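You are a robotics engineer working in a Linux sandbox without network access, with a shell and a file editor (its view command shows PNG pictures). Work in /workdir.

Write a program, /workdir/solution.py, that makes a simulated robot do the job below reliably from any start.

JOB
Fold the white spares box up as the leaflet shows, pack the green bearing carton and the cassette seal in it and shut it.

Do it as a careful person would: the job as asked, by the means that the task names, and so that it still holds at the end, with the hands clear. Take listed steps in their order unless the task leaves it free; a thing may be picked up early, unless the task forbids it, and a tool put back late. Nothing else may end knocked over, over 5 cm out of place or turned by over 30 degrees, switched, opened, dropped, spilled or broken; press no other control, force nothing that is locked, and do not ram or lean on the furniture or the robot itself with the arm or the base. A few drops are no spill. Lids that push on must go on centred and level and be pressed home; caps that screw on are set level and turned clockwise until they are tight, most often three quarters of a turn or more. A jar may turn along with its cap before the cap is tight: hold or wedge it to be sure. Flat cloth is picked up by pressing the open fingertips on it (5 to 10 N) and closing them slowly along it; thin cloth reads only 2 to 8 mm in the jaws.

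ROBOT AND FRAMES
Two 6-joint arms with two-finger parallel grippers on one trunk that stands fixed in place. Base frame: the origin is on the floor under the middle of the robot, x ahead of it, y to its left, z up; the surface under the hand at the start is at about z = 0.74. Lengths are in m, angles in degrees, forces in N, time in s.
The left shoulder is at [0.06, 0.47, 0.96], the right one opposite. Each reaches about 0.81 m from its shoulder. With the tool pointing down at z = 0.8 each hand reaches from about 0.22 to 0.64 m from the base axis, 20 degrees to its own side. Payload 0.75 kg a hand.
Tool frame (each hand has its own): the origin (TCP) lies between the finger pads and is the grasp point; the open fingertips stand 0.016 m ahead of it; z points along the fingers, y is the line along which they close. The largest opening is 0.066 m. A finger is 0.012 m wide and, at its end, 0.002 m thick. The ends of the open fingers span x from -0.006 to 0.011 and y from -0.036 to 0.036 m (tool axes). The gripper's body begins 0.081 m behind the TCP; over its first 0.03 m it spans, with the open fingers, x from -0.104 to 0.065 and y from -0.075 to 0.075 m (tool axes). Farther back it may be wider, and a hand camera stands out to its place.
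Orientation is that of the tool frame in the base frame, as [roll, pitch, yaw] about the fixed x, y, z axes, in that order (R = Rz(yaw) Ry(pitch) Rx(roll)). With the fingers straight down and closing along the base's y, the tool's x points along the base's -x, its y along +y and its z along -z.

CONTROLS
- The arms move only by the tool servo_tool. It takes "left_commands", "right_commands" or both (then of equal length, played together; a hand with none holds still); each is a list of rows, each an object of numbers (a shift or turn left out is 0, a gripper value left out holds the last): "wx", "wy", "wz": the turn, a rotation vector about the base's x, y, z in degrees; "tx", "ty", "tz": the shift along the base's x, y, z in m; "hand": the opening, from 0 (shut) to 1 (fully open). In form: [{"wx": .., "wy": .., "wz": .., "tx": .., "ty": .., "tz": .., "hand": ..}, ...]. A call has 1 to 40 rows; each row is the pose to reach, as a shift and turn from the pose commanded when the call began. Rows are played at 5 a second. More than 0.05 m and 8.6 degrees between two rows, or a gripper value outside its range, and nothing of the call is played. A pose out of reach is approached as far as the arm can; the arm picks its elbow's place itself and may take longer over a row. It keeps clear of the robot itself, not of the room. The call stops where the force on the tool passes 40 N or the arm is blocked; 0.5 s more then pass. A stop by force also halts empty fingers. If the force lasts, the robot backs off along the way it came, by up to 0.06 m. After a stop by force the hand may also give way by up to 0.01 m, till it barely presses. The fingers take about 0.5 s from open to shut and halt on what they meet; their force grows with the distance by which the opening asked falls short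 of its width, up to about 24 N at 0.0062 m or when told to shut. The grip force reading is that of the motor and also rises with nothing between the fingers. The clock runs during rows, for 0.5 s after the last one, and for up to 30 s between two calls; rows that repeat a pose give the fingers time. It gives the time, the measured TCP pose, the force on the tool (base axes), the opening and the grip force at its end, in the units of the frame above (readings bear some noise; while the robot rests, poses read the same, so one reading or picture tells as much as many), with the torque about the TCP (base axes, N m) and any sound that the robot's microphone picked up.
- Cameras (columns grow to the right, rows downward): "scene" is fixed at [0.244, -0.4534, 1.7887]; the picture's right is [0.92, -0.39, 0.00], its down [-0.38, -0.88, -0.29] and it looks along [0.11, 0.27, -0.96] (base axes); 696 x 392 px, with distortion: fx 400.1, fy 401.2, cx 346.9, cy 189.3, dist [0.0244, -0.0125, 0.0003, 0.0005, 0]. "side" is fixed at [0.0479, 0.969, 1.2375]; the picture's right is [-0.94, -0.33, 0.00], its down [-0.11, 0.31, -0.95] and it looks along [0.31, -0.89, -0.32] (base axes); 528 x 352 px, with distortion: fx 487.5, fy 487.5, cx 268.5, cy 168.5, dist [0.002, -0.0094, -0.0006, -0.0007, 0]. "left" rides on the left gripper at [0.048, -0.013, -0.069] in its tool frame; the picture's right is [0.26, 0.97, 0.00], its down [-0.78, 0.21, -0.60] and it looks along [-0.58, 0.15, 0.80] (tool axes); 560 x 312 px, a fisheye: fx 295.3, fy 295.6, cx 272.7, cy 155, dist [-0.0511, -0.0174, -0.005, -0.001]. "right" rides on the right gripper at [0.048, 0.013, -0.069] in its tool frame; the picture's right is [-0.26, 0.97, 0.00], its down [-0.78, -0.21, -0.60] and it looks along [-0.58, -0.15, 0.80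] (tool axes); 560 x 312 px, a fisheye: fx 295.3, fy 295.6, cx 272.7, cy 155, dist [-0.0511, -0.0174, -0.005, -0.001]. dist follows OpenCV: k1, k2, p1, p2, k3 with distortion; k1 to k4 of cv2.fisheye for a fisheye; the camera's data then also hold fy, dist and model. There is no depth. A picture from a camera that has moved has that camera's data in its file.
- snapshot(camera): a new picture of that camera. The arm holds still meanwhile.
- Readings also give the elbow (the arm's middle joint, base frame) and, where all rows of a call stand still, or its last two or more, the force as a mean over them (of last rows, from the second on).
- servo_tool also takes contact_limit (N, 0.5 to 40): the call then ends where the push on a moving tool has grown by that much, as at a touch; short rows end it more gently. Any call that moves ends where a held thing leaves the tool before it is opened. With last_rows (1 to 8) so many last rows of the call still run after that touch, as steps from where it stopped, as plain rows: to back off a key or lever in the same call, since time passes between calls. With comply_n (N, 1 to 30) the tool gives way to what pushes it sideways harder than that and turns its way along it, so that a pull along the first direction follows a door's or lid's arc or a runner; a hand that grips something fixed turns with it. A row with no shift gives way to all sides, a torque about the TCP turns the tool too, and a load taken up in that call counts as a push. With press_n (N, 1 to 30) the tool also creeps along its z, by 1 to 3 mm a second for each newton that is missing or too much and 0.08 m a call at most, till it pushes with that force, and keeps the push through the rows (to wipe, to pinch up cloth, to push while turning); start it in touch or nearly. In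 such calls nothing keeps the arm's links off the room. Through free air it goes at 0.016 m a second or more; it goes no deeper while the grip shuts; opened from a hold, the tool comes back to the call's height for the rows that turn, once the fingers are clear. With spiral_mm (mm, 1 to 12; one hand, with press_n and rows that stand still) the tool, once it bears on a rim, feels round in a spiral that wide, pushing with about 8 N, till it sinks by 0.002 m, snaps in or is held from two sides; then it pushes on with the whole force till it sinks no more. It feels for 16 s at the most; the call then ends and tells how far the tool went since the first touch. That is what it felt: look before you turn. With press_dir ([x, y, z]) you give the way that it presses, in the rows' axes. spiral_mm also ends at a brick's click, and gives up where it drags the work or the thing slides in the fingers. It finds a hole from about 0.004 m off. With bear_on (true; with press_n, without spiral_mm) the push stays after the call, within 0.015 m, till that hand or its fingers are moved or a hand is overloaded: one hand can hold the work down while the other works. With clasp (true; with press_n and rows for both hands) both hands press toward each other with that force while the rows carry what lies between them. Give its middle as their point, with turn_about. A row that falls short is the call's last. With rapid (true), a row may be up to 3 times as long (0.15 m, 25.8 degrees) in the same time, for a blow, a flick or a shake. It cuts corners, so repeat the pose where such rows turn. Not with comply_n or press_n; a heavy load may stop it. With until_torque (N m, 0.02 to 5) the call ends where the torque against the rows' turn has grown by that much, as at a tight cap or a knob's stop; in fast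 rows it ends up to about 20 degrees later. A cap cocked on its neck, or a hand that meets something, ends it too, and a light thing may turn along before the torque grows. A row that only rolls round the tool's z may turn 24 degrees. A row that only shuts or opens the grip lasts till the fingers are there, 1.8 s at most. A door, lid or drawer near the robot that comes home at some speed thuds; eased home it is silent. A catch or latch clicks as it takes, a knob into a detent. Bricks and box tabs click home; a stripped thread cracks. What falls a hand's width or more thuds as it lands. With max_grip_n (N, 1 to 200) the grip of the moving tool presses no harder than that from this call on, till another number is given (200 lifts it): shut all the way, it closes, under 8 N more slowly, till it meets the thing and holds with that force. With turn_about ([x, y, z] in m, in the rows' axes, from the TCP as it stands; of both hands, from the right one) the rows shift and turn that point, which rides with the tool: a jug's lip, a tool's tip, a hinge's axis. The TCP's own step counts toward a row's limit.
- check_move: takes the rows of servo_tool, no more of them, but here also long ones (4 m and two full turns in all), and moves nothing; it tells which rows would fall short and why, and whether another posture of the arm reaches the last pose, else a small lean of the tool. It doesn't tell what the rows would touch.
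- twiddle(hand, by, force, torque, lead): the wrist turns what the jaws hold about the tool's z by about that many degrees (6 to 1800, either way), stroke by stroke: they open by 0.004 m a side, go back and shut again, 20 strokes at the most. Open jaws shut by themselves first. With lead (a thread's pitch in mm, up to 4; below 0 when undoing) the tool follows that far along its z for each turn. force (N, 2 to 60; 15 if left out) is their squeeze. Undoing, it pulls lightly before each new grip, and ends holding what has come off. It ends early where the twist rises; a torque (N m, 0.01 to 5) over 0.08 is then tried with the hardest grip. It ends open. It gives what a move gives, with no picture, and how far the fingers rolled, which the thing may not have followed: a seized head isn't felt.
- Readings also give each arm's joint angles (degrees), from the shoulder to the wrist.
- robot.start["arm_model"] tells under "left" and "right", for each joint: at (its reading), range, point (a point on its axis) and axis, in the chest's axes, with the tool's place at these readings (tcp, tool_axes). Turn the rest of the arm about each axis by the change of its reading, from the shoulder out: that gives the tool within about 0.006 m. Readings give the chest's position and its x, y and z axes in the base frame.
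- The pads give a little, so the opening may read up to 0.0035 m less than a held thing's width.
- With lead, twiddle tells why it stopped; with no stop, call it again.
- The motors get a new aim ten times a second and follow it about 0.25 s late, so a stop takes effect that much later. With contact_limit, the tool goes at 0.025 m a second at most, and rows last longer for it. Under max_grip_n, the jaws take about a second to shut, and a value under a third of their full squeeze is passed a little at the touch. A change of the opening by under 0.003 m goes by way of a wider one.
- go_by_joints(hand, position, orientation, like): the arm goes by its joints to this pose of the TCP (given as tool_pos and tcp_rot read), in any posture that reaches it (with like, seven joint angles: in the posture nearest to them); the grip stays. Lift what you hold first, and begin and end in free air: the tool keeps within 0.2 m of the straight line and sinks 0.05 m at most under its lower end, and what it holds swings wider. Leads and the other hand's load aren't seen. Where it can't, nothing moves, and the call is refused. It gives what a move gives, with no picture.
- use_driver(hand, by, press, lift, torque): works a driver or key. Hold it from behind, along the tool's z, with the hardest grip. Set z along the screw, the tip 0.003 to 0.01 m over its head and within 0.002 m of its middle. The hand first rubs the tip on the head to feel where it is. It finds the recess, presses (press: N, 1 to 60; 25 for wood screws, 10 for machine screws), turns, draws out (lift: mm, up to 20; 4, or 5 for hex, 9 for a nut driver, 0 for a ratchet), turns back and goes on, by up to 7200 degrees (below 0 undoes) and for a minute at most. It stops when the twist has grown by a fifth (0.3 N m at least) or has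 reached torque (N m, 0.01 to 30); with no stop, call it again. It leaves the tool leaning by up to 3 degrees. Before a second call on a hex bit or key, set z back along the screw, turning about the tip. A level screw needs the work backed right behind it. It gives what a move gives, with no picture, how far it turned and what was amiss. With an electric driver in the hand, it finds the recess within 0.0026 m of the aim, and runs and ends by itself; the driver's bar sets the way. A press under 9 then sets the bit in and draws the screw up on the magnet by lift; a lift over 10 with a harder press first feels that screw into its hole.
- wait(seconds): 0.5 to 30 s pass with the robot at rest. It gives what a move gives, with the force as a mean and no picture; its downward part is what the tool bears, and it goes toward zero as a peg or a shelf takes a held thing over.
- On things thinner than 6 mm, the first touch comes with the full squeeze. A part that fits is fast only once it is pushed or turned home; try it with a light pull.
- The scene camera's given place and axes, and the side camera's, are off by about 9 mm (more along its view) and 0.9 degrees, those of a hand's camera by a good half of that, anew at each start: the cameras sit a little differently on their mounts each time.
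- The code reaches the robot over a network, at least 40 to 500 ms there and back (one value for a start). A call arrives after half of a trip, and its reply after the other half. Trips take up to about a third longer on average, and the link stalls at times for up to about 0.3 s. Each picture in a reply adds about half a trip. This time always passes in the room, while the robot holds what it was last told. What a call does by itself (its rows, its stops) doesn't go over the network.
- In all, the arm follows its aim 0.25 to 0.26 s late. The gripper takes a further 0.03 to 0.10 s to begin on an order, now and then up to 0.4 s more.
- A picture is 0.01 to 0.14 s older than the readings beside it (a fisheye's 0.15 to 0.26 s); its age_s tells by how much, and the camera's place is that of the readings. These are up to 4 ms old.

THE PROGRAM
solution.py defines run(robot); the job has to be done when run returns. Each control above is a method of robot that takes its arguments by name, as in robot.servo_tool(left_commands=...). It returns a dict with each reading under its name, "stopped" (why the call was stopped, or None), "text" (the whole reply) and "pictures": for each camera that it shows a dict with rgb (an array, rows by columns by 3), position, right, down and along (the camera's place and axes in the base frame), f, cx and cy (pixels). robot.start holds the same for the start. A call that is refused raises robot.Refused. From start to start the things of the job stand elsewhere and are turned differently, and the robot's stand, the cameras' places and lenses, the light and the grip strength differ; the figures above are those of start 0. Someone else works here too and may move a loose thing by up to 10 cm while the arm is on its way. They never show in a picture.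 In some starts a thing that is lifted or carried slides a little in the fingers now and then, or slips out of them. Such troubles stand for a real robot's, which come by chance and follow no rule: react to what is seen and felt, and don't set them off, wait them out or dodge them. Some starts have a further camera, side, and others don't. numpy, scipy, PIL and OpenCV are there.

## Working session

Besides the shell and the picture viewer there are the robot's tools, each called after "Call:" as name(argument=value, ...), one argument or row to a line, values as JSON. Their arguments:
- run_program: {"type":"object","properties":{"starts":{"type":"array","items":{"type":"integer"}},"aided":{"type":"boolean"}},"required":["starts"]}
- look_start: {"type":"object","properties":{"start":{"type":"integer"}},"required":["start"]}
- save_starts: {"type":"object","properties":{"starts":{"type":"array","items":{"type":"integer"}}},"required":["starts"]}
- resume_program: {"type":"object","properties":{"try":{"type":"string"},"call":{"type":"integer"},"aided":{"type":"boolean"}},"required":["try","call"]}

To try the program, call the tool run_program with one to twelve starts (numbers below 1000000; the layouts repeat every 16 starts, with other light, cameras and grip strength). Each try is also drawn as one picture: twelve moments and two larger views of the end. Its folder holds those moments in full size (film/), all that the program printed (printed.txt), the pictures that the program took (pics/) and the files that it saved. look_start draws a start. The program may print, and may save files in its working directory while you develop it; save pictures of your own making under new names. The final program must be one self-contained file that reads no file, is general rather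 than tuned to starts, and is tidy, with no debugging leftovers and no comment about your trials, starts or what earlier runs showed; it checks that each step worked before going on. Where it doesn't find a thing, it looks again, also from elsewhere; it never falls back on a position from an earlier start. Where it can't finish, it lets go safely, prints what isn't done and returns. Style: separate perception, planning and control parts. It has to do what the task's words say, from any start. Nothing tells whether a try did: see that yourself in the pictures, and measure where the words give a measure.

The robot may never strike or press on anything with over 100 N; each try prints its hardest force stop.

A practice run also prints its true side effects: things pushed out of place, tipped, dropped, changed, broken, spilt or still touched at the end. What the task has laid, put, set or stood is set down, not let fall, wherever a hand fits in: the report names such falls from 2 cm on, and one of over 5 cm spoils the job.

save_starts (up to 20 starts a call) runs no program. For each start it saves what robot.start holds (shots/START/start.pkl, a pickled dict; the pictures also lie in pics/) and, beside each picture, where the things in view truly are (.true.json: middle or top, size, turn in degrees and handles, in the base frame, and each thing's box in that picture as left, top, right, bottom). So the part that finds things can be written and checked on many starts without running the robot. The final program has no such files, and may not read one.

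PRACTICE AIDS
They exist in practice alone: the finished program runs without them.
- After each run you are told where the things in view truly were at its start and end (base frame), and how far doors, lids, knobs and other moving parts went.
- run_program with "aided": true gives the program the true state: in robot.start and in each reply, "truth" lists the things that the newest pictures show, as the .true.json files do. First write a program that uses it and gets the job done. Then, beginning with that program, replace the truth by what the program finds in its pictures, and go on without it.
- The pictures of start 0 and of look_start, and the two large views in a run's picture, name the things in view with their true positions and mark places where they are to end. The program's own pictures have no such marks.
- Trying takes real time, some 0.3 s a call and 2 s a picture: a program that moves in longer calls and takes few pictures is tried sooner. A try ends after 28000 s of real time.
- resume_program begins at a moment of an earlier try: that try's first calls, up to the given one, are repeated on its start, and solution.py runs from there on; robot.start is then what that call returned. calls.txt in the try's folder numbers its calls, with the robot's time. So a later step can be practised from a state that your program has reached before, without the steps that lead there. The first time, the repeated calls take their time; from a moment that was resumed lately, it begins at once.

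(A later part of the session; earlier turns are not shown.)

```bash
cd /workdir; ls; wc -l dev/*.py; cat dev/a_geom.py
```

```text
dev
dev_v1
pics
runs
shots
solution.py
start0
tmp
   195 dev/a_geom.py
   114 dev/b_box.py
   119 dev/base.py
    48 dev/boxm.py
     6 dev/build.py
   488 dev/c_percept.py
  1650 dev/core.py
   166 dev/d_control.py
   105 dev/dbg.py
   168 dev/e_plan.py
   519 dev/f_task.py
    30 dev/fake.py
    21 dev/tools.py
  3629 total
"""Fold the white spares box, pack the bearing carton and the cassette seal, and shut the box."""
from itertools import product

import cv2
import numpy as np
from scipy.ndimage import gaussian_filter, map_coordinates
from scipy.spatial.transform import Rotation

# ======================================================================================
# Geometry: frames, the arms, the hands and the cameras
# ======================================================================================

HANDS = ("left", "right")
EX, EY, EZ = np.eye(3)
RAD = np.pi / 180
TABLE_Z = 0.740
TIP_AHEAD = 0.016
FULL_OPEN = 0.066


class GiveUp(Exception):
    """The job cannot be carried on."""


class Setback(Exception):
    """A step has gone wrong, and may be tried again."""


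def unit(v):
    v = np.asarray(v, float)
    return v / np.linalg.norm(v, axis=-1, keepdims=True)


def from_rotvec(w):
    return Rotation.from_rotvec(w, degrees=True).as_matrix()


def to_rotvec(R):
    return Rotation.from_matrix(R).as_rotvec(degrees=True)


def turn(axis, degrees):
    return from_rotvec(unit(axis) * degrees)


def rot_y(degrees):
    c, s = np.cos(np.radians(degrees)), np.sin(np.radians(degrees))
    return np.array([[c, 0, s], [0, 1, 0], [-s, 0, c]])


def rot_z(degrees):
    c, s = np.cos(np.radians(degrees)), np.sin(np.radians(degrees))
    return np.array([[c, -s, 0], [s, c, 0], [0, 0, 1]])


def wrap(degrees):
    return (degrees + 180) % 360 - 180


def nearest_rotation(M):
    U, _, V = np.linalg.svd(M)
    return U @ V


def pointing(yaw, tilt=0.0, toward=0.0):
    """Fingers down, turned by `yaw`, then leant by `tilt` so that they point to the bearing `toward`."""
    return rot_z(toward) @ rot_y(-tilt) @ rot_z(yaw - toward) @ rot_y(180)


class Kinematics:
    """An arm with a ball wrist. Angles: bearing, upper arm from upright, elbow bend, roll, pitch, roll."""

    def __init__(self, model, chest):
        point = np.array(model["point"]) + chest
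        self.shoulder = point[1]
        self.upper = np.linalg.norm(point[3] - point[1])
        self.fore = np.linalg.norm(point[5] - point[3])
        self.hand = np.linalg.norm(np.array(model["tcp"]) + chest - point[5])

    def forward(self, q):
        """TCP, tool axes, and a point and the direction of each joint's axis."""
        R1 = rot_z(q[0])
        R3 = R1 @ rot_y(q[1] + q[2])
        R4 = R3 @ rot_z(q[3])
        R = R4 @ rot_y(q[4]) @ rot_z(q[5])
        elbow = self.shoulder + R1 @ rot_y(q[1])[:, 2] * self.upper
        wrist = elbow + R3[:, 2] * self.fore
        points = np.array([self.shoulder, self.shoulder, elbow, wrist, wrist, wrist])
        axes = np.array([EZ, R1[:, 1], R1[:, 1], R3[:, 2], R4[:, 1], R[:, 2]])
        return wrist + R[:, 2] * self.hand, R, points, axes

    def inverse(self, tcp, R):
        d = tcp - R[:, 2] * self.hand - self.shoulder
        cosine = (d @ d - self.upper ** 2 - self.fore ** 2) / (2 * self.upper * self.fore)
        bend = np.arccos(np.clip(cosine, -1, 1))
        upper = np.arctan2(np.hypot(d[0], d[1]), d[2]) - np.arctan2(
            self.fore * np.sin(bend), self.upper + self.fore * np.cos(bend))
        q = np.degrees([np.arctan2(d[1], d[0]), upper, bend])
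        W = (rot_z(q[0]) @ rot_y(q[1] + q[2])).T @ R
        return np.r_[q, np.degrees([np.arctan2(W[1, 2], W[0, 2]), np.arccos(np.clip(W[2, 2], -1, 1)),
                                    np.arctan2(W[2, 1], -W[2, 0])])]

    @staticmethod
    def margin(q):
        """Degrees left to the nearest joint limit or singular posture."""
        return min(77 - q[1], q[2] - 18, 155 - q[2], 150 - abs(q[3]), q[4] - 12, 121 - q[4], 168 - abs(q[5]))

    def levers(self, q):
        """Lever of the hand's weight about each joint."""
        _, R, points, axes = self.forward(q)
        return -np.cross(axes, points[4] + 0.08 * R[:, 2] - points)[:, 2]


def camera_mount(hand):
    """Place and axes of a hand's camera in its tool frame."""
    s = -1 if hand == "left" else 1
    right, along = unit([-0.26 * s, 0.97, 0]), unit([-0.58, -0.15 * s, 0.80])
    return np.array([0.048, 0.013 * s, -0.069]), nearest_rotation(np.c_[right, np.cross(along, right), along])


def finger_hull(side, width):
    """Corners of one finger in the tool frame."""
    sections = [(16, -4.8, 4.8, 0, 2), (-40, -25, 22, 5, 24), (-60, -27, 26, 2, 25), (-81, -27, 26, 2, 25)]
    return np.array([(x, side * (500 * width + y), z) for z, x0, x1, y0, y1 in sections
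                     for x in (x0, x1) for y in (y0, y1)]) / 1000


def finger_points(depth):
    """Corners of the shut fingers' last `depth`, in the tool's axes, from the point between their tips."""
    hulls = [finger_hull(side, 0.0) for side in (-1, 1)]
    rings = [hull[:4] + (hull[4:8] - hull[:4]) * u for hull in hulls for u in (0, depth / 0.056)]
    return np.vstack(rings) - TIP_AHEAD * EZ


def hand_balls(hand, width):
    """Balls (x, y, z, radius) in the tool frame that cover the hand."""
    balls = [(0, s * (500 * width + y), z, r) for s in (-1, 1)
             for y, z, r in ((1, 12, 6), (3, 2, 10), (7, -12, 15), (12, -32, 22), (14, -60, 26))]
    balls += [(x, y, -96, 22) for x in (-14, 14) for y in (-58, -29, 0, 29, 58)]
    balls += [(0, 0, z, 36) for z in (-125, -160, -195)]
    balls += [(-97, 0, -112, 33), (-55, 0, -132, 24), (54, -13 if hand == "left" else 13, -78, 17)]
    return np.array(balls, float) / 1000


class Camera:
    """A picture with its lens and its place."""

    def __init__(self, picture):
        self.rgb = np.asarray(picture["rgb"])
        self.place = np.array(picture["position"], float)
        self.axes = nearest_rotation(np.c_[picture["right"], picture["down"], picture["along"]])
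        self.focal = np.array([picture["f"], picture.get("fy", picture["f"])], float)
        self.centre = np.array([picture["cx"], picture["cy"]], float)
        self.dist = np.array(picture.get("dist", [0] * 5), float)
        self.fisheye = picture.get("model") == "fisheye"

    def project(self, points):
        X, k = (np.asarray(points) - self.place) @ self.axes, self.dist
        if self.fisheye:
            r = np.hypot(X[..., 0], X[..., 1]) + 1e-12
            angle = np.arctan2(r, X[..., 2])
            a2 = np.minimum(angle, 1.3) ** 2
            bent = angle * (1 + a2 * (k[0] + a2 * (k[1] + a2 * (k[2] + a2 * k[3]))))
            return X[..., :2] * (bent / r)[..., None] * self.focal + self.centre
        x, y = (X[..., i] / np.maximum(X[..., 2], 1e-3) for i in (0, 1))
        r2 = np.minimum(x * x + y * y, 2)
        gain = 1 + r2 * (k[0] + r2 * (k[1] + r2 * k[4]))
        return np.stack([x * gain + 2 * k[2] * x * y + k[3] * (r2 + 2 * x * x),
                         y * gain + k[2] * (r2 + 2 * y * y) + 2 * k[3] * x * y], -1) * self.focal + self.centre

    def rays(self, pixels):
        """Unit directions, in the base frame, of an (n, 2) array of pixels."""
        K = np.array([[self.focal[0], 0, self.centre[0]], [0, self.focal[1], self.centre[1]], [0, 0, 1]])
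        undistort = cv2.fisheye.undistortPoints if self.fisheye else cv2.undistortPoints
        flat = undistort(np.ascontiguousarray(pixels, float).reshape(-1, 1, 2), K, self.dist).reshape(-1, 2)
        return unit(np.c_[flat, np.ones(len(flat))]) @ self.axes.T

    def on_plane(self, pixels, z):
        d = self.rays(pixels)
        return self.place + d * ((z - self.place[2]) / d[:, 2])[:, None]

    def normals(self, points, tangents, outward):
        """Pixels of edge points, and the unit normals of those edges in the picture."""
        pixels = self.project(points)
        along = self.project(points + 1e-3 * tangents) - pixels
        normal = unit(np.c_[-along[:, 1], along[:, 0]] + 1e-12)
        side = ((self.project(points + 1e-3 * outward) - pixels) * normal).sum(1)
        return pixels, normal * np.where(side < 0, -1, 1)[:, None]

    def gradient(self, points, normal):
        """How far a pixel moves along `normal` for each metre that its point moves."""
        pixels = self.project(points)
        return np.stack([((self.project(points + 1e-4 * e) - pixels) * normal).sum(1) for e in np.eye(3)], 1) / 1e-4
```

```bash
cd /workdir; cat dev/b_box.py
```

```text
# ======================================================================================
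# The box: panels and creases. Box frame: origin in the middle of the floor panel, x to the far
# side wall, y to the double front wall, z up from the middle of the card.
# ======================================================================================

CARD = 0.0027


class Panel:
    """A convex piece of the blank (mm), hinged to its parent along the first side of its outline."""

    def __init__(self, parent, pivot, axis, outline):
        self.parent = parent
        self.pivot = np.array([*pivot, 0.0]) / 1000
        self.axis = np.array([*axis, 0.0])
        self.outline = np.c_[np.array(outline) / 1000, np.zeros(len(outline))]
        self.sides = np.roll(self.outline, -1, 0) - self.outline
        normals = unit(np.cross(self.sides, EZ))
        self.normals = normals * np.sign(((self.outline - self.outline.mean(0)) * normals).sum(1))[:, None]
        self.limits = (self.normals * self.outline).sum(1)


def make_panels():
    def band(parent, y0, y1, half0, half1, sense):
        return Panel(parent, (0, y0), (sense, 0), [(-half0, y0), (half0, y0), (half1, y1), (-half1, y1)])

    panels = {"floor": band(None, -101.5, 101.5, 96.5, 96.5, 1),
              "front": band("floor", 101.5, 152, 97, 97, 1),
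              "rim": band("front", 152, 158, 94, 94, 1),
              "inner": band("rim", 158, 205.5, 94, 91.5, 1),
              "back": band("floor", -101.5, -152, 96.5, 96.5, -1),
              "lid": band("back", -152, -344, 92, 92, -1),
              "flap": band("lid", -344, -387, 86, 76, -1)}
    for s, side in ((1, "far"), (-1, "near")):
        def mirrored(points):
            return [(s * x, y) for x, y in points]
        panels[side] = Panel("floor", (s * 96.5, 0), (0, -s),
                             mirrored([(96.5, -98), (96.5, 98), (146.5, 98), (146.5, -98)]))
        for e, end in ((1, "front"), (-1, "back")):
            ear = [(99.5, 98), (144.5, 98), (144.5, 135), (135, 157), (99.5, 157)]
            panels[f"{side} {end} ear"] = Panel(side, (0, e * 98), (e, 0), mirrored([(x, e * y) for x, y in ear]))
        wing = [(92, -338), (92, -160), (103, -163), (114, -171), (125, -186), (134, -206), (134, -323)]
        panels[f"{side} wing"] = Panel("lid", (s * 92, 0), (0, -s), mirrored(wing))
    return panels


PANELS = make_panels()
CREASES = [name for name in PANELS if name != "floor"]


def panel_frames(angles, R=np.eye(3), t=np.zeros(3)):
    """For each panel the rotation and shift that take it from the flat blank to its folded place."""
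    frames = {"floor": (R, t)}
    for name in CREASES:
        panel = PANELS[name]
        R0, t0 = frames[panel.parent]
        fold = turn(panel.axis, angles.get(name, 0.0))
        frames[name] = (R0 @ fold, t0 + R0 @ (panel.pivot - fold @ panel.pivot))
    return frames


def first_hit(frames, origin, directions):
    """Distance along each ray to the nearest panel (inf where there is none), and that panel's number."""
    nearest, which = np.full(len(directions), np.inf), np.full(len(directions), -1)
    for number, (name, (R, t)) in enumerate(frames.items()):
        o, d = (origin - t) @ R, directions @ R
        reach = -o[2] / np.where(np.abs(d[:, 2]) < 1e-9, 1e-9, d[:, 2])
        spot = o + d * reach[:, None]
        hit = (reach > 0) & (reach < nearest) & (spot @ PANELS[name].normals.T <= PANELS[name].limits).all(1)
        nearest[hit], which[hit] = reach[hit], number
    return nearest, which


def make_features():
    """Points on the blank's edges, creases and slots: panel, its parent, cut or not, place, direction, normal."""
    rows = []

    def add(name, kind, start, side, normal):
        length = np.linalg.norm(side)
        for u in np.arange(0.004, length - 0.002, 0.005):
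            rows.append((name, kind, start + side * u / length, side / length, normal))

    for name in CREASES:
        panel = PANELS[name]
        for i, (start, side, normal) in enumerate(zip(panel.outline, panel.sides, panel.normals)):
            carries_child = i == 2 and name in ("front", "rim", "back") or name == "lid" or (
                name in ("far", "near") and i != 2)
            if i == 0 or not carries_child:
                add(name, "crease" if i == 0 else "cut", start, side, normal)
    for s in (-1, 1):
        add("floor", "slot", np.array([s * 0.035, 0.094, 0]), EX * s * 0.036, EY)
    names, kinds, points, tangents, normals = map(np.array, zip(*rows))
    tabs = (names == "inner") & (normals[:, 1] > 0.9) & (np.abs(np.abs(points[:, 0]) - 0.053) < 0.017)
    points[tabs, 1] += 0.0025
    own, parents = (np.array([list(PANELS).index(name) for name in column])
                    for column in (names, [PANELS[name].parent or name for name in names]))
    return own, parents, kinds == "cut", points, tangents, normals


F_PANEL, F_PARENT, F_CUT, F_POINT, F_TANGENT, F_NORMAL = make_features()


def carried_by(crease):
    """Names of the panels that turn with a crease."""
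    names = [crease]
    for name in CREASES:
        if PANELS[name].parent in names:
            names.append(name)
    return names


F_MOVED_BY = {name: np.isin(np.array(list(PANELS))[F_PANEL], carried_by(name)) for name in CREASES}
```

```bash
cd /workdir; cat dev/c_percept.py
```

```text
# ======================================================================================
# Perception: one filter holds the box's place and folds, and the errors of arms and cameras
# ======================================================================================

PLACE = [0, 1, 5]
# What an edge of the card looks like: a brown cut face, a bright or a warm face before the table, a scored line.
RIDGE, BRIGHT, WARM, GROOVE = range(4)


def profiles(image, pixels, normal, offsets):
    spots = pixels[:, None] + normal[:, None] * offsets[None, :, None]
    return map_coordinates(image, [spots[..., 1], spots[..., 0]], order=1, mode="constant", cval=np.nan)


def peaks(score, offsets):
    """Offset and height of the best inner peak in each row; height 0 where there is none."""
    with np.errstate(invalid="ignore"):
        inner = (score[:, 1:-1] >= score[:, :-2]) & (score[:, 1:-1] >= score[:, 2:])
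    k = np.where(inner, score[:, 1:-1], 0).argmax(1)
    row = np.arange(len(score))
    a, b, c = (np.nan_to_num(score[row, k + i]) for i in range(3))
    fine = np.clip((a - c) / (2 * (a - 2 * b + c) - 1e-9), -0.5, 0.5)
    return offsets[k + 1] + fine * (offsets[1] - offsets[0]), np.where(inner[row, k], b, 0)


def strength(camera, pixels, normal, mark, reach):
    """Offsets across each edge, and how clearly its mark shows there (1: beyond doubt)."""
    far, near = (10, 4) if camera.fisheye else (5, 3)
    offsets = np.arange(-np.ceil(2 * reach) - 10, np.ceil(2 * reach) + 11) / 2
    score = np.zeros((len(mark), len(offsets) - 20))
    for kind in range(4):
        rows = mark == kind
        line = profiles(camera.warm if kind in (RIDGE, WARM) else camera.light, pixels[rows], normal[rows], offsets)

        def at(step):
            return line[:, 10 + step:len(offsets) - 10 + step]

        score[rows] = ((at(0) - np.maximum(at(-far), at(far))) / (0.10 if camera.fisheye else 0.04) if kind == RIDGE else
                       (at(-2) - at(2)) / 0.17 if kind == BRIGHT else
                       (at(-near) - at(near)) / 0.035 if kind == WARM else
                       (np.minimum(at(-6), at(6)) - at(0)) / 0.045)
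    return offsets[10:-10], score


def top_view(camera, image, z, cell=0.004):
    """A picture redrawn on the level plane at height z, with the x and y of its rows and columns."""
    xs, ys = np.arange(0.1, 0.9, cell), np.arange(-0.85, 0.6, cell)
    pixels = camera.project(np.stack([*np.meshgrid(xs, ys, indexing="ij"), np.full((len(xs), len(ys)), z)], -1))
    return map_coordinates(image, [pixels[..., 1], pixels[..., 0]], order=1, cval=np.nan), xs, ys


def find_table_edge(camera):
    """The x of the table's near edge: where the dark gap before it ends."""
    top, xs, ys = top_view(camera, camera.light, TABLE_Z)
    level = np.array([np.nanmedian(np.r_[row[(ys > -0.7) & (ys < 0.35)], 0]) for row in top])
    rise = np.minimum(level[4:], np.percentile(level[(xs > 0.4) & (xs < 0.65)], 20)) - level[:-4]
    return xs[2:-2][np.argmax(rise * (xs[2:-2] > 0.21) * (xs[2:-2] < 0.42))]


def find_tray(camera):
    """Middle, heading and half sizes of the blue tray, or None."""
    top, xs, ys = top_view(camera, camera.tints[..., 2] - camera.tints[..., 1], TABLE_Z + 0.008)
    blue = (np.nan_to_num(top) > 0.35) & (xs < 0.78)[:, None] & (ys > -0.4)
    count, labels, stats, _ = cv2.connectedComponentsWithStats(blue.astype(np.uint8))
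    if count < 2 or stats[1:, 4].max() < 200:
        return None
    rows, columns = np.nonzero(labels == 1 + stats[1:, 4].argmax())
    middle, size, heading = cv2.minAreaRect(np.c_[xs[rows], ys[columns]].astype(np.float32))
    return np.array([*middle, TABLE_Z]), heading, np.array([size[0] / 2 + 0.003, size[1] / 2 + 0.003, 0.013])


class Item:
    """A thing to be packed: a square or a ring-shaped prism of one colour, lying flat."""

    FOOT = TABLE_Z + 0.0035

    def __init__(self, name, size, height, square):
        self.name, self.size, self.height, self.square = name, size, height, square
        self.place = None
        turns = np.arange(45, 360, 90) * RAD if square else np.arange(0, 360, 15) * RAD
        self.outline = np.c_[np.cos(turns), np.sin(turns), 0 * turns] * size / 2 * (2 ** 0.5 if square else 1)

    def likeness(self, camera):
        """For each pixel: 1 where it has the item's colour, -1 where it cannot be the item, 0 where it may."""
        red, green, blue = np.moveaxis(camera.tints, 2, 0)
        if self.square:
            like = np.clip(np.minimum(green - red - 0.2, green - blue - 0.1) / 0.1, -1, 1)
            like[(like < 0) & (np.abs(red - blue) < 0.25) & (camera.light > np.nanmedian(camera.light) + 0.1)] = 0
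        else:
            like = np.clip(np.minimum(red - green - 0.17, red - blue - 0.2) / 0.1, -1, 1)
        return np.nan_to_num(like)

    def cover(self, camera, place, corner, shape, grow=1.0):
        """The item's silhouette in a window of the picture."""
        def filled(scale, levels):
            points = np.vstack([scale * self.outline @ rot_z(place[2]).T + [*place[:2], self.FOOT + z] for z in levels])
            hull = cv2.convexHull((16 * (camera.project(points) - corner)).astype(np.int32))
            return cv2.fillConvexPoly(np.zeros(shape, np.uint8), hull, 255, cv2.LINE_AA, 4) / 255

        mask = filled(grow, (0, self.height))
        return mask if self.square or grow > 1 else mask * (1 - filled(0.66, [0]) * filled(0.66, [self.height]))

    def find(self, camera, within=np.inf):
        """Look for the item in a picture, no farther than `within` from its last place; say whether it shows."""
        like, best = self.likeness(camera), (0.25, None)
        blobs = cv2.morphologyEx((like > 0.5).astype(np.uint8), cv2.MORPH_OPEN, np.ones((4, 4) if camera.fisheye else (2, 2)))
        count, _, stats, middles = cv2.connectedComponentsWithStats(blobs)
        for k in 1 + np.argsort(-stats[1:, 4])[:40]:
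            spot = camera.on_plane(middles[k:k + 1], self.FOOT + self.height)[0]
            span = self.size * camera.focal[0] / np.linalg.norm(spot - camera.place)
            if not (0.15 < spot[0] < 0.76 and -0.55 < spot[1] < 0.52 and 0.03 < stats[k, 4] / span ** 2 < 1.6):
                continue
            if self.place is not None and np.linalg.norm(spot[:2] - self.place[:2]) > within:
                continue
            corner = np.maximum(middles[k] - 1.5 * span, 0).astype(int)
            window = like[corner[1]:corner[1] + int(3 * span), corner[0]:corner[0] + int(3 * span)]

            def match(place):
                return (self.cover(camera, place, corner, window.shape) * window).sum()

            moves = np.array([move for move in product((0, -1, 1), (0, -1, 1), (0, -1, 1) if self.square else (0,))])
            place = np.array([*spot[:2], 0.0])
            for step, twist in ((0.012, 30), (0.008, 20), (0.005, 10), (0.003, 6), (0.002, 4), (0.001, 2), (0.0006, 1)):
                place = max(place + moves * [step, step, twist], key=match)
            inside, around = (self.cover(camera, place, corner, window.shape, grow) for grow in (1.0, 1.5))
            stray = (np.maximum(window, 0) * (around - inside)).sum()
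            best = max(best, ((match(place) - stray) / inside.sum(), place), key=lambda entry: entry[0])
        self.quality = best[0]
        if best[1] is not None:
            self.place = best[1]
        return best[1] is not None


class Tracker:
    """An iterated Kalman filter on picture edges. Lengths in m, angles in degrees."""

    def __init__(self, arms):
        self.arms = arms
        blocks = [("box", [1, 1, 3e-4, 0.05, 0.05, 90]), ("scene", [0.008] * 2 + [0.012] + [0.7] * 3),
                  ("scene jitter", [3e-4] * 3 + [0.01] * 3)] + [(name, [0.3]) for name in CREASES]
        for hand in HANDS:
            blocks += [(hand + " joints", [0.8, 0.8, 0.8, 2.5, 2.5, 2.5]), (hand + " tool", [0.002] * 3),
                       (hand + " mount", [0.005] * 3 + [0.4] * 3), (hand + " local", [0.0012] * 3 + [0.2] * 3)]
        ends = np.cumsum([len(sigma) for _, sigma in blocks])
        self.at = {name: np.arange(end - len(sigma), end) for (name, sigma), end in zip(blocks, ends)}
        self.sigma = np.concatenate([sigma for _, sigma in blocks])
        self.x, self.P = np.zeros(ends[-1]), np.diag(self.sigma ** 2)
        self.x[2] = TABLE_Z + CARD / 2
        self.seen_from = {hand: (np.zeros(3), np.eye(3)) for hand in HANDS}
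        self.table_edge = 0.0

    def __getitem__(self, name):
        return self.x[self.at[name]]

    def angle(self, crease):
        return float(self[crease][0])

    def spread(self, name):
        return np.sqrt(np.diag(self.P)[self.at[name]])

    def forget(self, index, value, sigma):
        self.x[index] = value
        self.P[index, :] = self.P[:, index] = 0
        self.P[index, index] = np.square(sigma)

    def expect(self, crease, angle, sigma):
        self.forget(self.at[crease], angle, sigma)

    def loosen(self, shift, twist, bend=0.0):
        """The box may have slid, and its folded creases may have crept."""
        folded = [self.at[name][0] for name in CREASES if abs(self.angle(name)) > 8]
        self.P[PLACE, PLACE] += np.square([shift, shift, twist])
        self.P[folded, folded] += bend ** 2

    def box_frame(self):
        x = self["box"]
        return from_rotvec([x[3], x[4], 0]) @ rot_z(x[5]), x[:3]

    def frames(self, **changed):
        return panel_frames({**{name: self.angle(name) for name in CREASES}, **changed}, *self.box_frame())

    # ---- arms and cameras

    def kinship(self, hand, tcp, R):
        """How much of the error found in the hand's last picture holds at this pose."""
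        tcp0, R0 = self.seen_from[hand]
        return np.exp(-np.linalg.norm(tcp - tcp0) / 0.25 - np.linalg.norm(R - R0) / 2.5)

    def tool_pose(self, hand, q):
        tcp, R, _, _ = self.arms[hand].kin.forward(q + self[hand + " joints"])
        local = self[hand + " local"] * self.kinship(hand, *self.arms[hand].kin.forward(q)[:2])
        return tcp + R @ self[hand + " tool"] + local[:3], from_rotvec(local[3:]) @ R

    def tip_pose(self, hand, q):
        tcp, R = self.tool_pose(hand, q)
        return tcp + R[:, 2] * TIP_AHEAD, R

    def joints_for(self, hand, tip, R):
        kin, local = self.arms[hand].kin, np.zeros(6)
        for _ in range(2):
            plain = from_rotvec(-local[3:]) @ R
            tcp = tip - R[:, 2] * TIP_AHEAD - local[:3] - plain @ self[hand + " tool"]
            q = kin.inverse(tcp, plain) - self[hand + " joints"]
            local = self[hand + " local"] * self.kinship(hand, *kin.forward(q)[:2])
        return q

    def take_in(self, name, picture):
        """Make a camera of a new picture, and renew the part of its error that is not lasting."""
        camera = Camera(picture)
        camera.name, camera.given = name, (camera.place, camera.axes)
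        if name == "scene":
            index, keep = self.at["scene jitter"], 0.0
        else:
            place, axes = camera_mount(name)
            R = camera.axes @ axes.T
            tcp = camera.place - R @ place
            camera.q, camera.width = self.arms[name].kin.inverse(tcp, R), self.arms[name].width
            index, keep = self.at[name + " local"], 0.97 * self.kinship(name, tcp, R)
            self.seen_from[name] = (tcp, R)
        self.x[index] *= keep
        self.P[index, :] *= keep
        self.P[:, index] *= keep
        self.P[index, index] += (1 - keep ** 2) * self.sigma[index] ** 2
        self.place(camera)
        hidden, rgb = self.hidden(camera), camera.rgb + 4.0
        tints = np.log(gaussian_filter(rgb, (1.2, 1.2, 0) if camera.fisheye else (0.8, 0.8, 0)))
        tints -= tints[..., 1:2]
        camera.tints = np.where(hidden[..., None], np.nan, tints - np.median(tints[~hidden], 0))
        camera.warm = camera.tints[..., 0] - camera.tints[..., 2]
        camera.plain = gaussian_filter(np.log(rgb.mean(2)), 0.7)
        camera.light = np.where(hidden, np.nan, camera.plain)
        return camera

    def place(self, camera):
        """Put a camera where the filter has it; return how its shift and turn follow from the state."""
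        A = np.zeros((6, len(self.x)))
        if camera.name == "scene":
            error = self["scene"] + self["scene jitter"]
            camera.place, camera.axes = camera.given[0] + error[:3], from_rotvec(error[3:]) @ camera.given[1]
            A[:, self.at["scene"]] = A[:, self.at["scene jitter"]] = np.diag([1, 1, 1, RAD, RAD, RAD])
            return A
        hand = camera.name
        (tcp, R), (place, axes), mount = self.tool_pose(hand, camera.q), camera_mount(hand), self[hand + " mount"]
        camera.place, camera.axes = tcp + R @ (place + mount[:3]), R @ from_rotvec(mount[3:]) @ axes
        _, _, points, directions = self.arms[hand].kin.forward(camera.q + self[hand + " joints"])
        A[:, self.at[hand + " joints"]] = RAD * np.c_[np.cross(directions, camera.place - points), directions].T
        A[:3, self.at[hand + " tool"]] = A[:3, self.at[hand + " mount"][:3]] = R
        A[3:, self.at[hand + " mount"][3:]] = RAD * R
        A[:3, self.at[hand + " local"][:3]] = np.eye(3)
        A[:, self.at[hand + " local"][3:]] = RAD * np.c_[np.cross(np.eye(3), camera.place - tcp), np.eye(3)].T
        return A

    def hidden(self, camera):
        """Mask of what the robot covers in a picture, and of a fisheye's dark rim."""
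        mask = np.zeros(camera.rgb.shape[:2], np.uint8)
        for hand, arm in self.arms.items():
            if hand == camera.name:
                tcp, R = self.tool_pose(hand, camera.q)
                for side in (-1, 1):
                    hull = finger_hull(side, camera.width)
                    for k in (0, 4, 8):
                        cloud = hull[k:k + 8, None] + (hull[k:k + 8] - hull[k:k + 8, None]) * 0.5
                        pixels = camera.project(tcp + cloud.reshape(-1, 3) @ R.T)
                        cv2.fillConvexPoly(mask, cv2.convexHull(np.clip(pixels, -2e3, 2e3).astype(np.int32)), 1)
                continue
            tcp, R = self.tool_pose(hand, arm.q)
            joints = arm.kin.forward(arm.q + self[hand + " joints"])[2]
            balls = hand_balls(hand, arm.width)
            balls = [(tcp + R @ b[:3], b[3] + 0.002) for b in balls] + [
                (a + (b - a) * u, 0.04 + 0.03 * near_elbow) for a, b in (joints[1:3], joints[[3, 2]])
                for u, near_elbow in zip(np.linspace(0, 1, 13), np.linspace(0, 1, 13) ** 2)]
            for centre, radius in balls:
                sight = centre - camera.place
                if unit(sight) @ camera.axes[:, 2] > 0.3 and np.linalg.norm(sight) > 1.2 * radius:
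                    u = unit(np.cross(sight, camera.axes[:, 1]))
                    a = np.linspace(0, 2 * np.pi, 12)[:, None]
                    ring = centre + radius * (np.cos(a) * u + np.sin(a) * np.cross(unit(sight), u))
                    cv2.fillConvexPoly(mask, cv2.convexHull(camera.project(ring).astype(np.int32)), 1)
        if camera.fisheye:
            v, u = np.indices(mask.shape)
            mask[np.hypot(u - camera.centre[0], v - camera.centre[1]) > 0.9 * camera.focal[0]] = 1
        return cv2.dilate(mask, np.ones((5, 5) if camera.fisheye else (3, 3), np.uint8)) > 0

    # ---- fitting

    def fit(self, measure, reaches):
        """Update the state by `measure(reach)`: errors and their slopes in units of their scatter, and weights."""
        x0, information = self.x.copy(), np.linalg.inv(self.P)
        for reach in reaches:
            error, H, weight = measure(reach)
            step = np.zeros(len(x0))
            for _ in range(4):
                w = weight / (1 + (error - H @ step) ** 2) ** 1.5 / 4
                total = information + H.T @ (H * w[:, None])
                step = np.linalg.solve(total, H.T @ (w * error) - information @ (self.x - x0))
            self.x = self.x + step
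        self.P = np.linalg.inv(total)
        return (np.abs(error - H @ step) < 2) & (weight > 0)

    def fit_fingers(self, camera):
        """Find where the hand's camera sits by the outline of the open fingers; return the share that fits."""
        hand, rows = camera.name, []
        for s in (-1, 1):
            for a, b, n in (((4.8, -0.3, 16), (-4.8, -0.3, 16), 6), ((-4.8, -0.3, 16), (-15.6, 2.7, -14), 14),
                            ((4.8, 1.9, 16), (10.9, 14.9, -14), 14)):
                a, b, inside = (np.array([x, s * (500 * camera.width + y), z]) / 1000 for x, y, z in (a, b, (0, 5, 0)))
                rows += [(a + (b - a) * u, unit(b - a), unit(a + (b - a) * u - inside))
                         for u in (np.arange(n) + 1.2) / (n + 1.4)]
        edge = [np.array(column) for column in zip(*rows)]

        def outline():
            self.place(camera)
            tcp, R = self.tool_pose(hand, camera.q)
            points = tcp + edge[0] @ R.T
            return (R, points, *camera.normals(points, edge[1] @ R.T, edge[2] @ R.T))

        def measure(reach):
            R, points, pixels, normal = outline()
            offsets = np.arange(-reach - 1.5, reach + 1.6, 0.5)
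            light = np.exp(profiles(camera.plain, pixels, normal, offsets))
            error, height = peaks((light[:, 4:] - light[:, :-4]) / light[:, :-4] ** 0.5, offsets[2:-2])
            slope, H = -camera.gradient(points, normal), np.zeros((len(points), len(self.x)))
            H[:, self.at[hand + " mount"]] = np.c_[slope @ R, RAD * np.cross(points - camera.place, slope) @ R]
            return error / max(0.6, reach / 4), H / max(0.6, reach / 4), 1.0 * (height > 1.5)

        _, _, pixels, normal = outline()
        shifts = np.mgrid[-40:41:2, -40:41:2].reshape(2, -1).T
        dark = np.minimum(camera.plain, np.percentile(camera.plain, 8) + 0.9)
        spots = [(pixels + k * normal + shifts[:, None]).round().astype(int) for k in (5, -5)]
        outer, inner = (dark[s[..., 1].clip(0, len(dark) - 1), s[..., 0]] for s in spots)
        shift = shifts[(outer - inner).sum(1).argmax()]
        x0, information = self.x.copy(), np.linalg.inv(self.P)
        index = self.at[hand + " mount"][:3]
        slide = -(camera.axes[:, :2] @ (shift / camera.focal) * 0.095) @ self.tool_pose(hand, camera.q)[1]
        self.x[index] += slide
        self.P[index, index] += 0.004 ** 2
        share = self.fit(measure, (12, 8, 5, 3, 2)).mean()
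        if share < 0.6:
            self.x, self.P = x0, np.linalg.inv(information)
        return share

    def features(self, camera, frames):
        """The points on the card's edges that a picture should show, and the mark that each should make."""
        Rs, ts = (np.array([frame[i] for frame in frames.values()]) for i in (0, 1))
        points, tangents, outward = (np.einsum("nij,nj->ni", Rs[F_PANEL], a) for a in (F_POINT, F_TANGENT, F_NORMAL))
        points, face, parent = points + ts[F_PANEL], Rs[F_PANEL, :, 2], Rs[F_PARENT, :, 2]
        distance = np.linalg.norm(points - camera.place, axis=1)
        sight, scale = (points - camera.place) / distance[:, None], camera.focal[0] / distance
        facing = -(face * sight).sum(1)
        ridge = F_CUT & (-(outward * sight).sum(1) * CARD * scale > (1.0 if camera.fisheye else 0.55))
        flat = ~F_CUT & ((face * parent).sum(1) > 0.985)
        bent = ~F_CUT & ~flat
        outward[bent] = unit(0.2 * outward[bent] - face[bent] - parent[bent])
        points += np.where(bent[:, None], outward, face * (np.sign(facing) * ~ridge)[:, None]) * CARD / 2
        pixels, normal = camera.normals(points, tangents, outward)
        seen = (pixels > 3).all(1) & (pixels < np.array(camera.light.shape[::-1]) - 4).all(1) & (sight @ camera.axes[:, 2] > 0.4)
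        seen &= (ridge | bent | (np.abs(facing) > 0.15)) & (np.abs((tangents * sight).sum(1)) < 0.85)
        k = np.nonzero(seen)[0]
        if not len(k):
            return k, points[k], pixels[k], normal[k], k
        reach, hit = first_hit(frames, camera.place, sight[k])
        beside = camera.rays(pixels[k] + np.clip(0.003 * scale[k], 2.5, 8)[:, None] * normal[k])
        before_table = np.isinf(first_hit(frames, camera.place, beside)[0])
        on_table = camera.place[0] + beside[:, 0] * (TABLE_Z - camera.place[2]) / beside[:, 2] > self.table_edge
        lit = ~bent[k] & (face[k, 2] * np.sign(facing[k]) > 0.7)
        mark = np.select([ridge[k], flat[k], before_table & lit, before_table & on_table], [RIDGE, GROOVE, BRIGHT, WARM], -1)
        keep = (mark >= 0) & ((reach > distance[k] - 0.006) | (hit == F_PANEL[k]))
        k = k[keep]
        return k, points[k], pixels[k], normal[k], mark[keep]

    def in_pixels(self, camera, length):
        """About how many pixels a length on the box takes up."""
        distance = np.linalg.norm(self["box"][:3] - camera.place)
        return length * camera.focal[0] / (min(distance, 0.2) if camera.fisheye else distance)

    def measure_box(self, camera, reach, chosen):
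        """Find each edge within `reach` of where it should be."""
        A, frames = self.place(camera), self.frames()
        index, points, pixels, normal, mark = self.features(camera, frames)
        span = max(self.in_pixels(camera, reach), 2.5)
        offsets, score = strength(camera, pixels, normal, mark, span + 0.5)
        error, height = peaks(score * np.exp(-0.5 * (offsets / span) ** 2), offsets)
        slope = camera.gradient(points, normal)
        H = -np.c_[slope, np.cross(points - camera.place, slope)] @ A
        H[:, :6] += np.c_[slope, RAD * np.cross(points - self["box"][:3], slope)]
        for name in CREASES:
            R, t = frames[name]
            lever = np.cross(points - R @ PANELS[name].pivot - t, slope) @ (R @ PANELS[name].axis)
            H[:, self.at[name][0]] = RAD * lever * F_MOVED_BY[name][index]
        weight = np.clip(1.5 * height - 0.5, 0, 1) * np.array([1, 1, 0.5, 0.5 * (reach < 0.006)])[mark]
        clear, scatter = ~np.isnan(score[:, len(offsets) // 2]) & chosen[index], max(0.6, span / 4)
        camera.marks = index[clear], pixels[clear], mark[clear]
        return error[clear] / scatter, H[clear] / scatter, weight[clear]

    def fit_box(self, cameras, reach, without=()):
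        """Fit the box to pictures; return the edge points that should show, and which of them do."""
        chosen = ~np.any([F_MOVED_BY[name] for name in without] + [F_PANEL < 0], 0)

        def measure(reach):
            return map(np.concatenate, zip(*[self.measure_box(camera, reach, chosen) for camera in cameras]))

        agree = self.fit(measure, [r for r in np.geomspace(0.04, 0.004, 9) if r <= reach] + [0.003, 0.003])
        for camera in cameras:
            self.place(camera)
        index, mark = (np.concatenate([camera.marks[i] for camera in cameras]) for i in (0, 2))
        self.agree = agree
        return index[mark != GROOVE], agree[mark != GROOVE]

    def score(self, cameras, slack, **angles):
        """The evidence for a shape of the box: edges that show count for it, edges that are missing against it."""
        frames, total = self.frames(**angles), 0.0
        for camera in cameras:
            _, _, pixels, normal, mark = self.features(camera, frames)
            span = self.in_pixels(camera, slack)
            offsets, score = strength(camera, *(a[mark != GROOVE] for a in (pixels, normal, mark)), span)
            shown = (np.clip(score, 0, 1) * (1 - 0.4 * (offsets / (span + 0.5)) ** 2)).max(1)
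            total += np.nansum(shown - 0.45)
        return total

    def trial(self, cameras, reach, guess, without=()):
        """Fit from a guess {index in the state: value}; return score, state and edges, and change nothing."""
        kept = self.x.copy(), self.P.copy()
        self.x[list(guess)] = list(guess.values())
        edges = self.fit_box(cameras, reach, without)
        result = (self.score(cameras, 0.002), self.x, self.P, edges)
        self.x, self.P = kept
        for camera in cameras:
            self.place(camera)
        return result

    def search_table(self, camera, turns):
        """The place on the table where the box's silhouette, turned by one of `turns`, fits the scene picture best."""
        (light, xs, ys), warm = top_view(camera, camera.light, TABLE_Z), top_view(camera, camera.warm, TABLE_Z)[0]
        table = (xs > self.table_edge)[:, None] & (xs < 0.7)[:, None] & (ys > -0.7) & (ys < 0.3)
        card = (np.clip((light - np.nanpercentile(light[table], 35)) / 0.4, 0, 1) +
                np.clip((warm - np.nanpercentile(warm[table], 35)) / 0.04, 0, 1) * (xs > self.table_edge)[:, None])
        card, best = np.nan_to_num(card - 0.9).astype(np.float32), (-np.inf,)
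        middle, frames, cell = self["box"][:3], self.frames(), xs[1] - xs[0]
        for twist in turns:
            shape = np.zeros((241, 241), np.uint8)
            for name, (R, t) in frames.items():
                corners = (PANELS[name].outline @ R.T + t - middle) @ rot_z(twist).T + middle - camera.place
                shadow = camera.place + corners * ((TABLE_Z - camera.place[2]) / corners[:, 2:]) - middle
                cv2.fillConvexPoly(shape, (shadow[:, 1::-1] / cell + 120).round().astype(np.int32), 1)
            inner, outer = (change(shape, np.ones((9, 9), np.uint8)) for change in (cv2.erode, cv2.dilate))
            pattern = 2.0 * shape - 0.8 * inner - outer
            score = cv2.filter2D(card, -1, pattern.astype(np.float32), borderType=cv2.BORDER_CONSTANT)[xs < 0.64]
            i, j = np.unravel_index(score.argmax(), score.shape)
            best = max(best, (score[i, j], xs[i], ys[j], wrap(self["box"][5] + twist)))
        return np.array(best[1:])

    def search_folds(self, cameras, doubts):
        """The likeliest few sets of angles for the creases in `doubts` {crease: (least, most)}."""
        random, names = np.random.default_rng(0), list(doubts)
        low, high = np.array(list(doubts.values()), float).T
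        kept = [[self.angle(name) for name in names]]
        for slack, count, share in ((0.009, 18, 0.0), (0.006, 10, 0.15), (0.004, 8, 0.06)):
            shape = (count * len(names), len(names))
            samples = np.array(kept)[random.integers(len(kept), size=shape[0])]
            fresh = samples + random.normal(0, share * (high - low), shape) if share else np.where(
                random.random(shape) < 0.3 * (len(names) > 1), samples, random.uniform(low, high, shape))
            samples = np.r_[kept, np.clip(fresh, low, high)]
            scores = [self.score(cameras, slack, **dict(zip(names, sample))) for sample in samples]
            kept = samples[np.argsort(scores)[::-1][:4]]
        return [{self.at[name][0]: angle for name, angle in zip(names, sample)} for sample in kept[:3]]

    def estimate(self, cameras, doubts):
        """Find the box and its doubtful creases in pictures, the scene's first; return the edges as `fit_box` does."""
        def share(edges, name=None):
            agree = edges[1] if name is None else edges[1][F_MOVED_BY[name][edges[0]]]
            return agree.sum() / (len(agree) + 2)

        def best_of(results):
            return max(results, key=lambda result: result[0])

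        loose = [name for name in doubts if self.spread(name)[0] > 3.5]
        placed = self.trial(cameras[:1], 0.017, {}, loose)
        if share(placed[3]) < 0.7:
            guess = dict(zip(PLACE, self.search_table(cameras[0], np.arange(-42, 43, 3))))
            placed = best_of([placed, self.trial(cameras[:1], 0.013, guess, loose)])
        self.x[PLACE] = placed[1][PLACE]
        best = self.trial(cameras, 0.013, {})
        if doubts and min(share(best[3], name) for name in doubts) < 0.65:
            best = best_of([best] + [self.trial(cameras, 0.008, guess) for guess in self.search_folds(cameras, doubts)])
        self.x, self.P = best[1:3]
        return {name: share(best[3], name) for name in (None, *doubts)}
```

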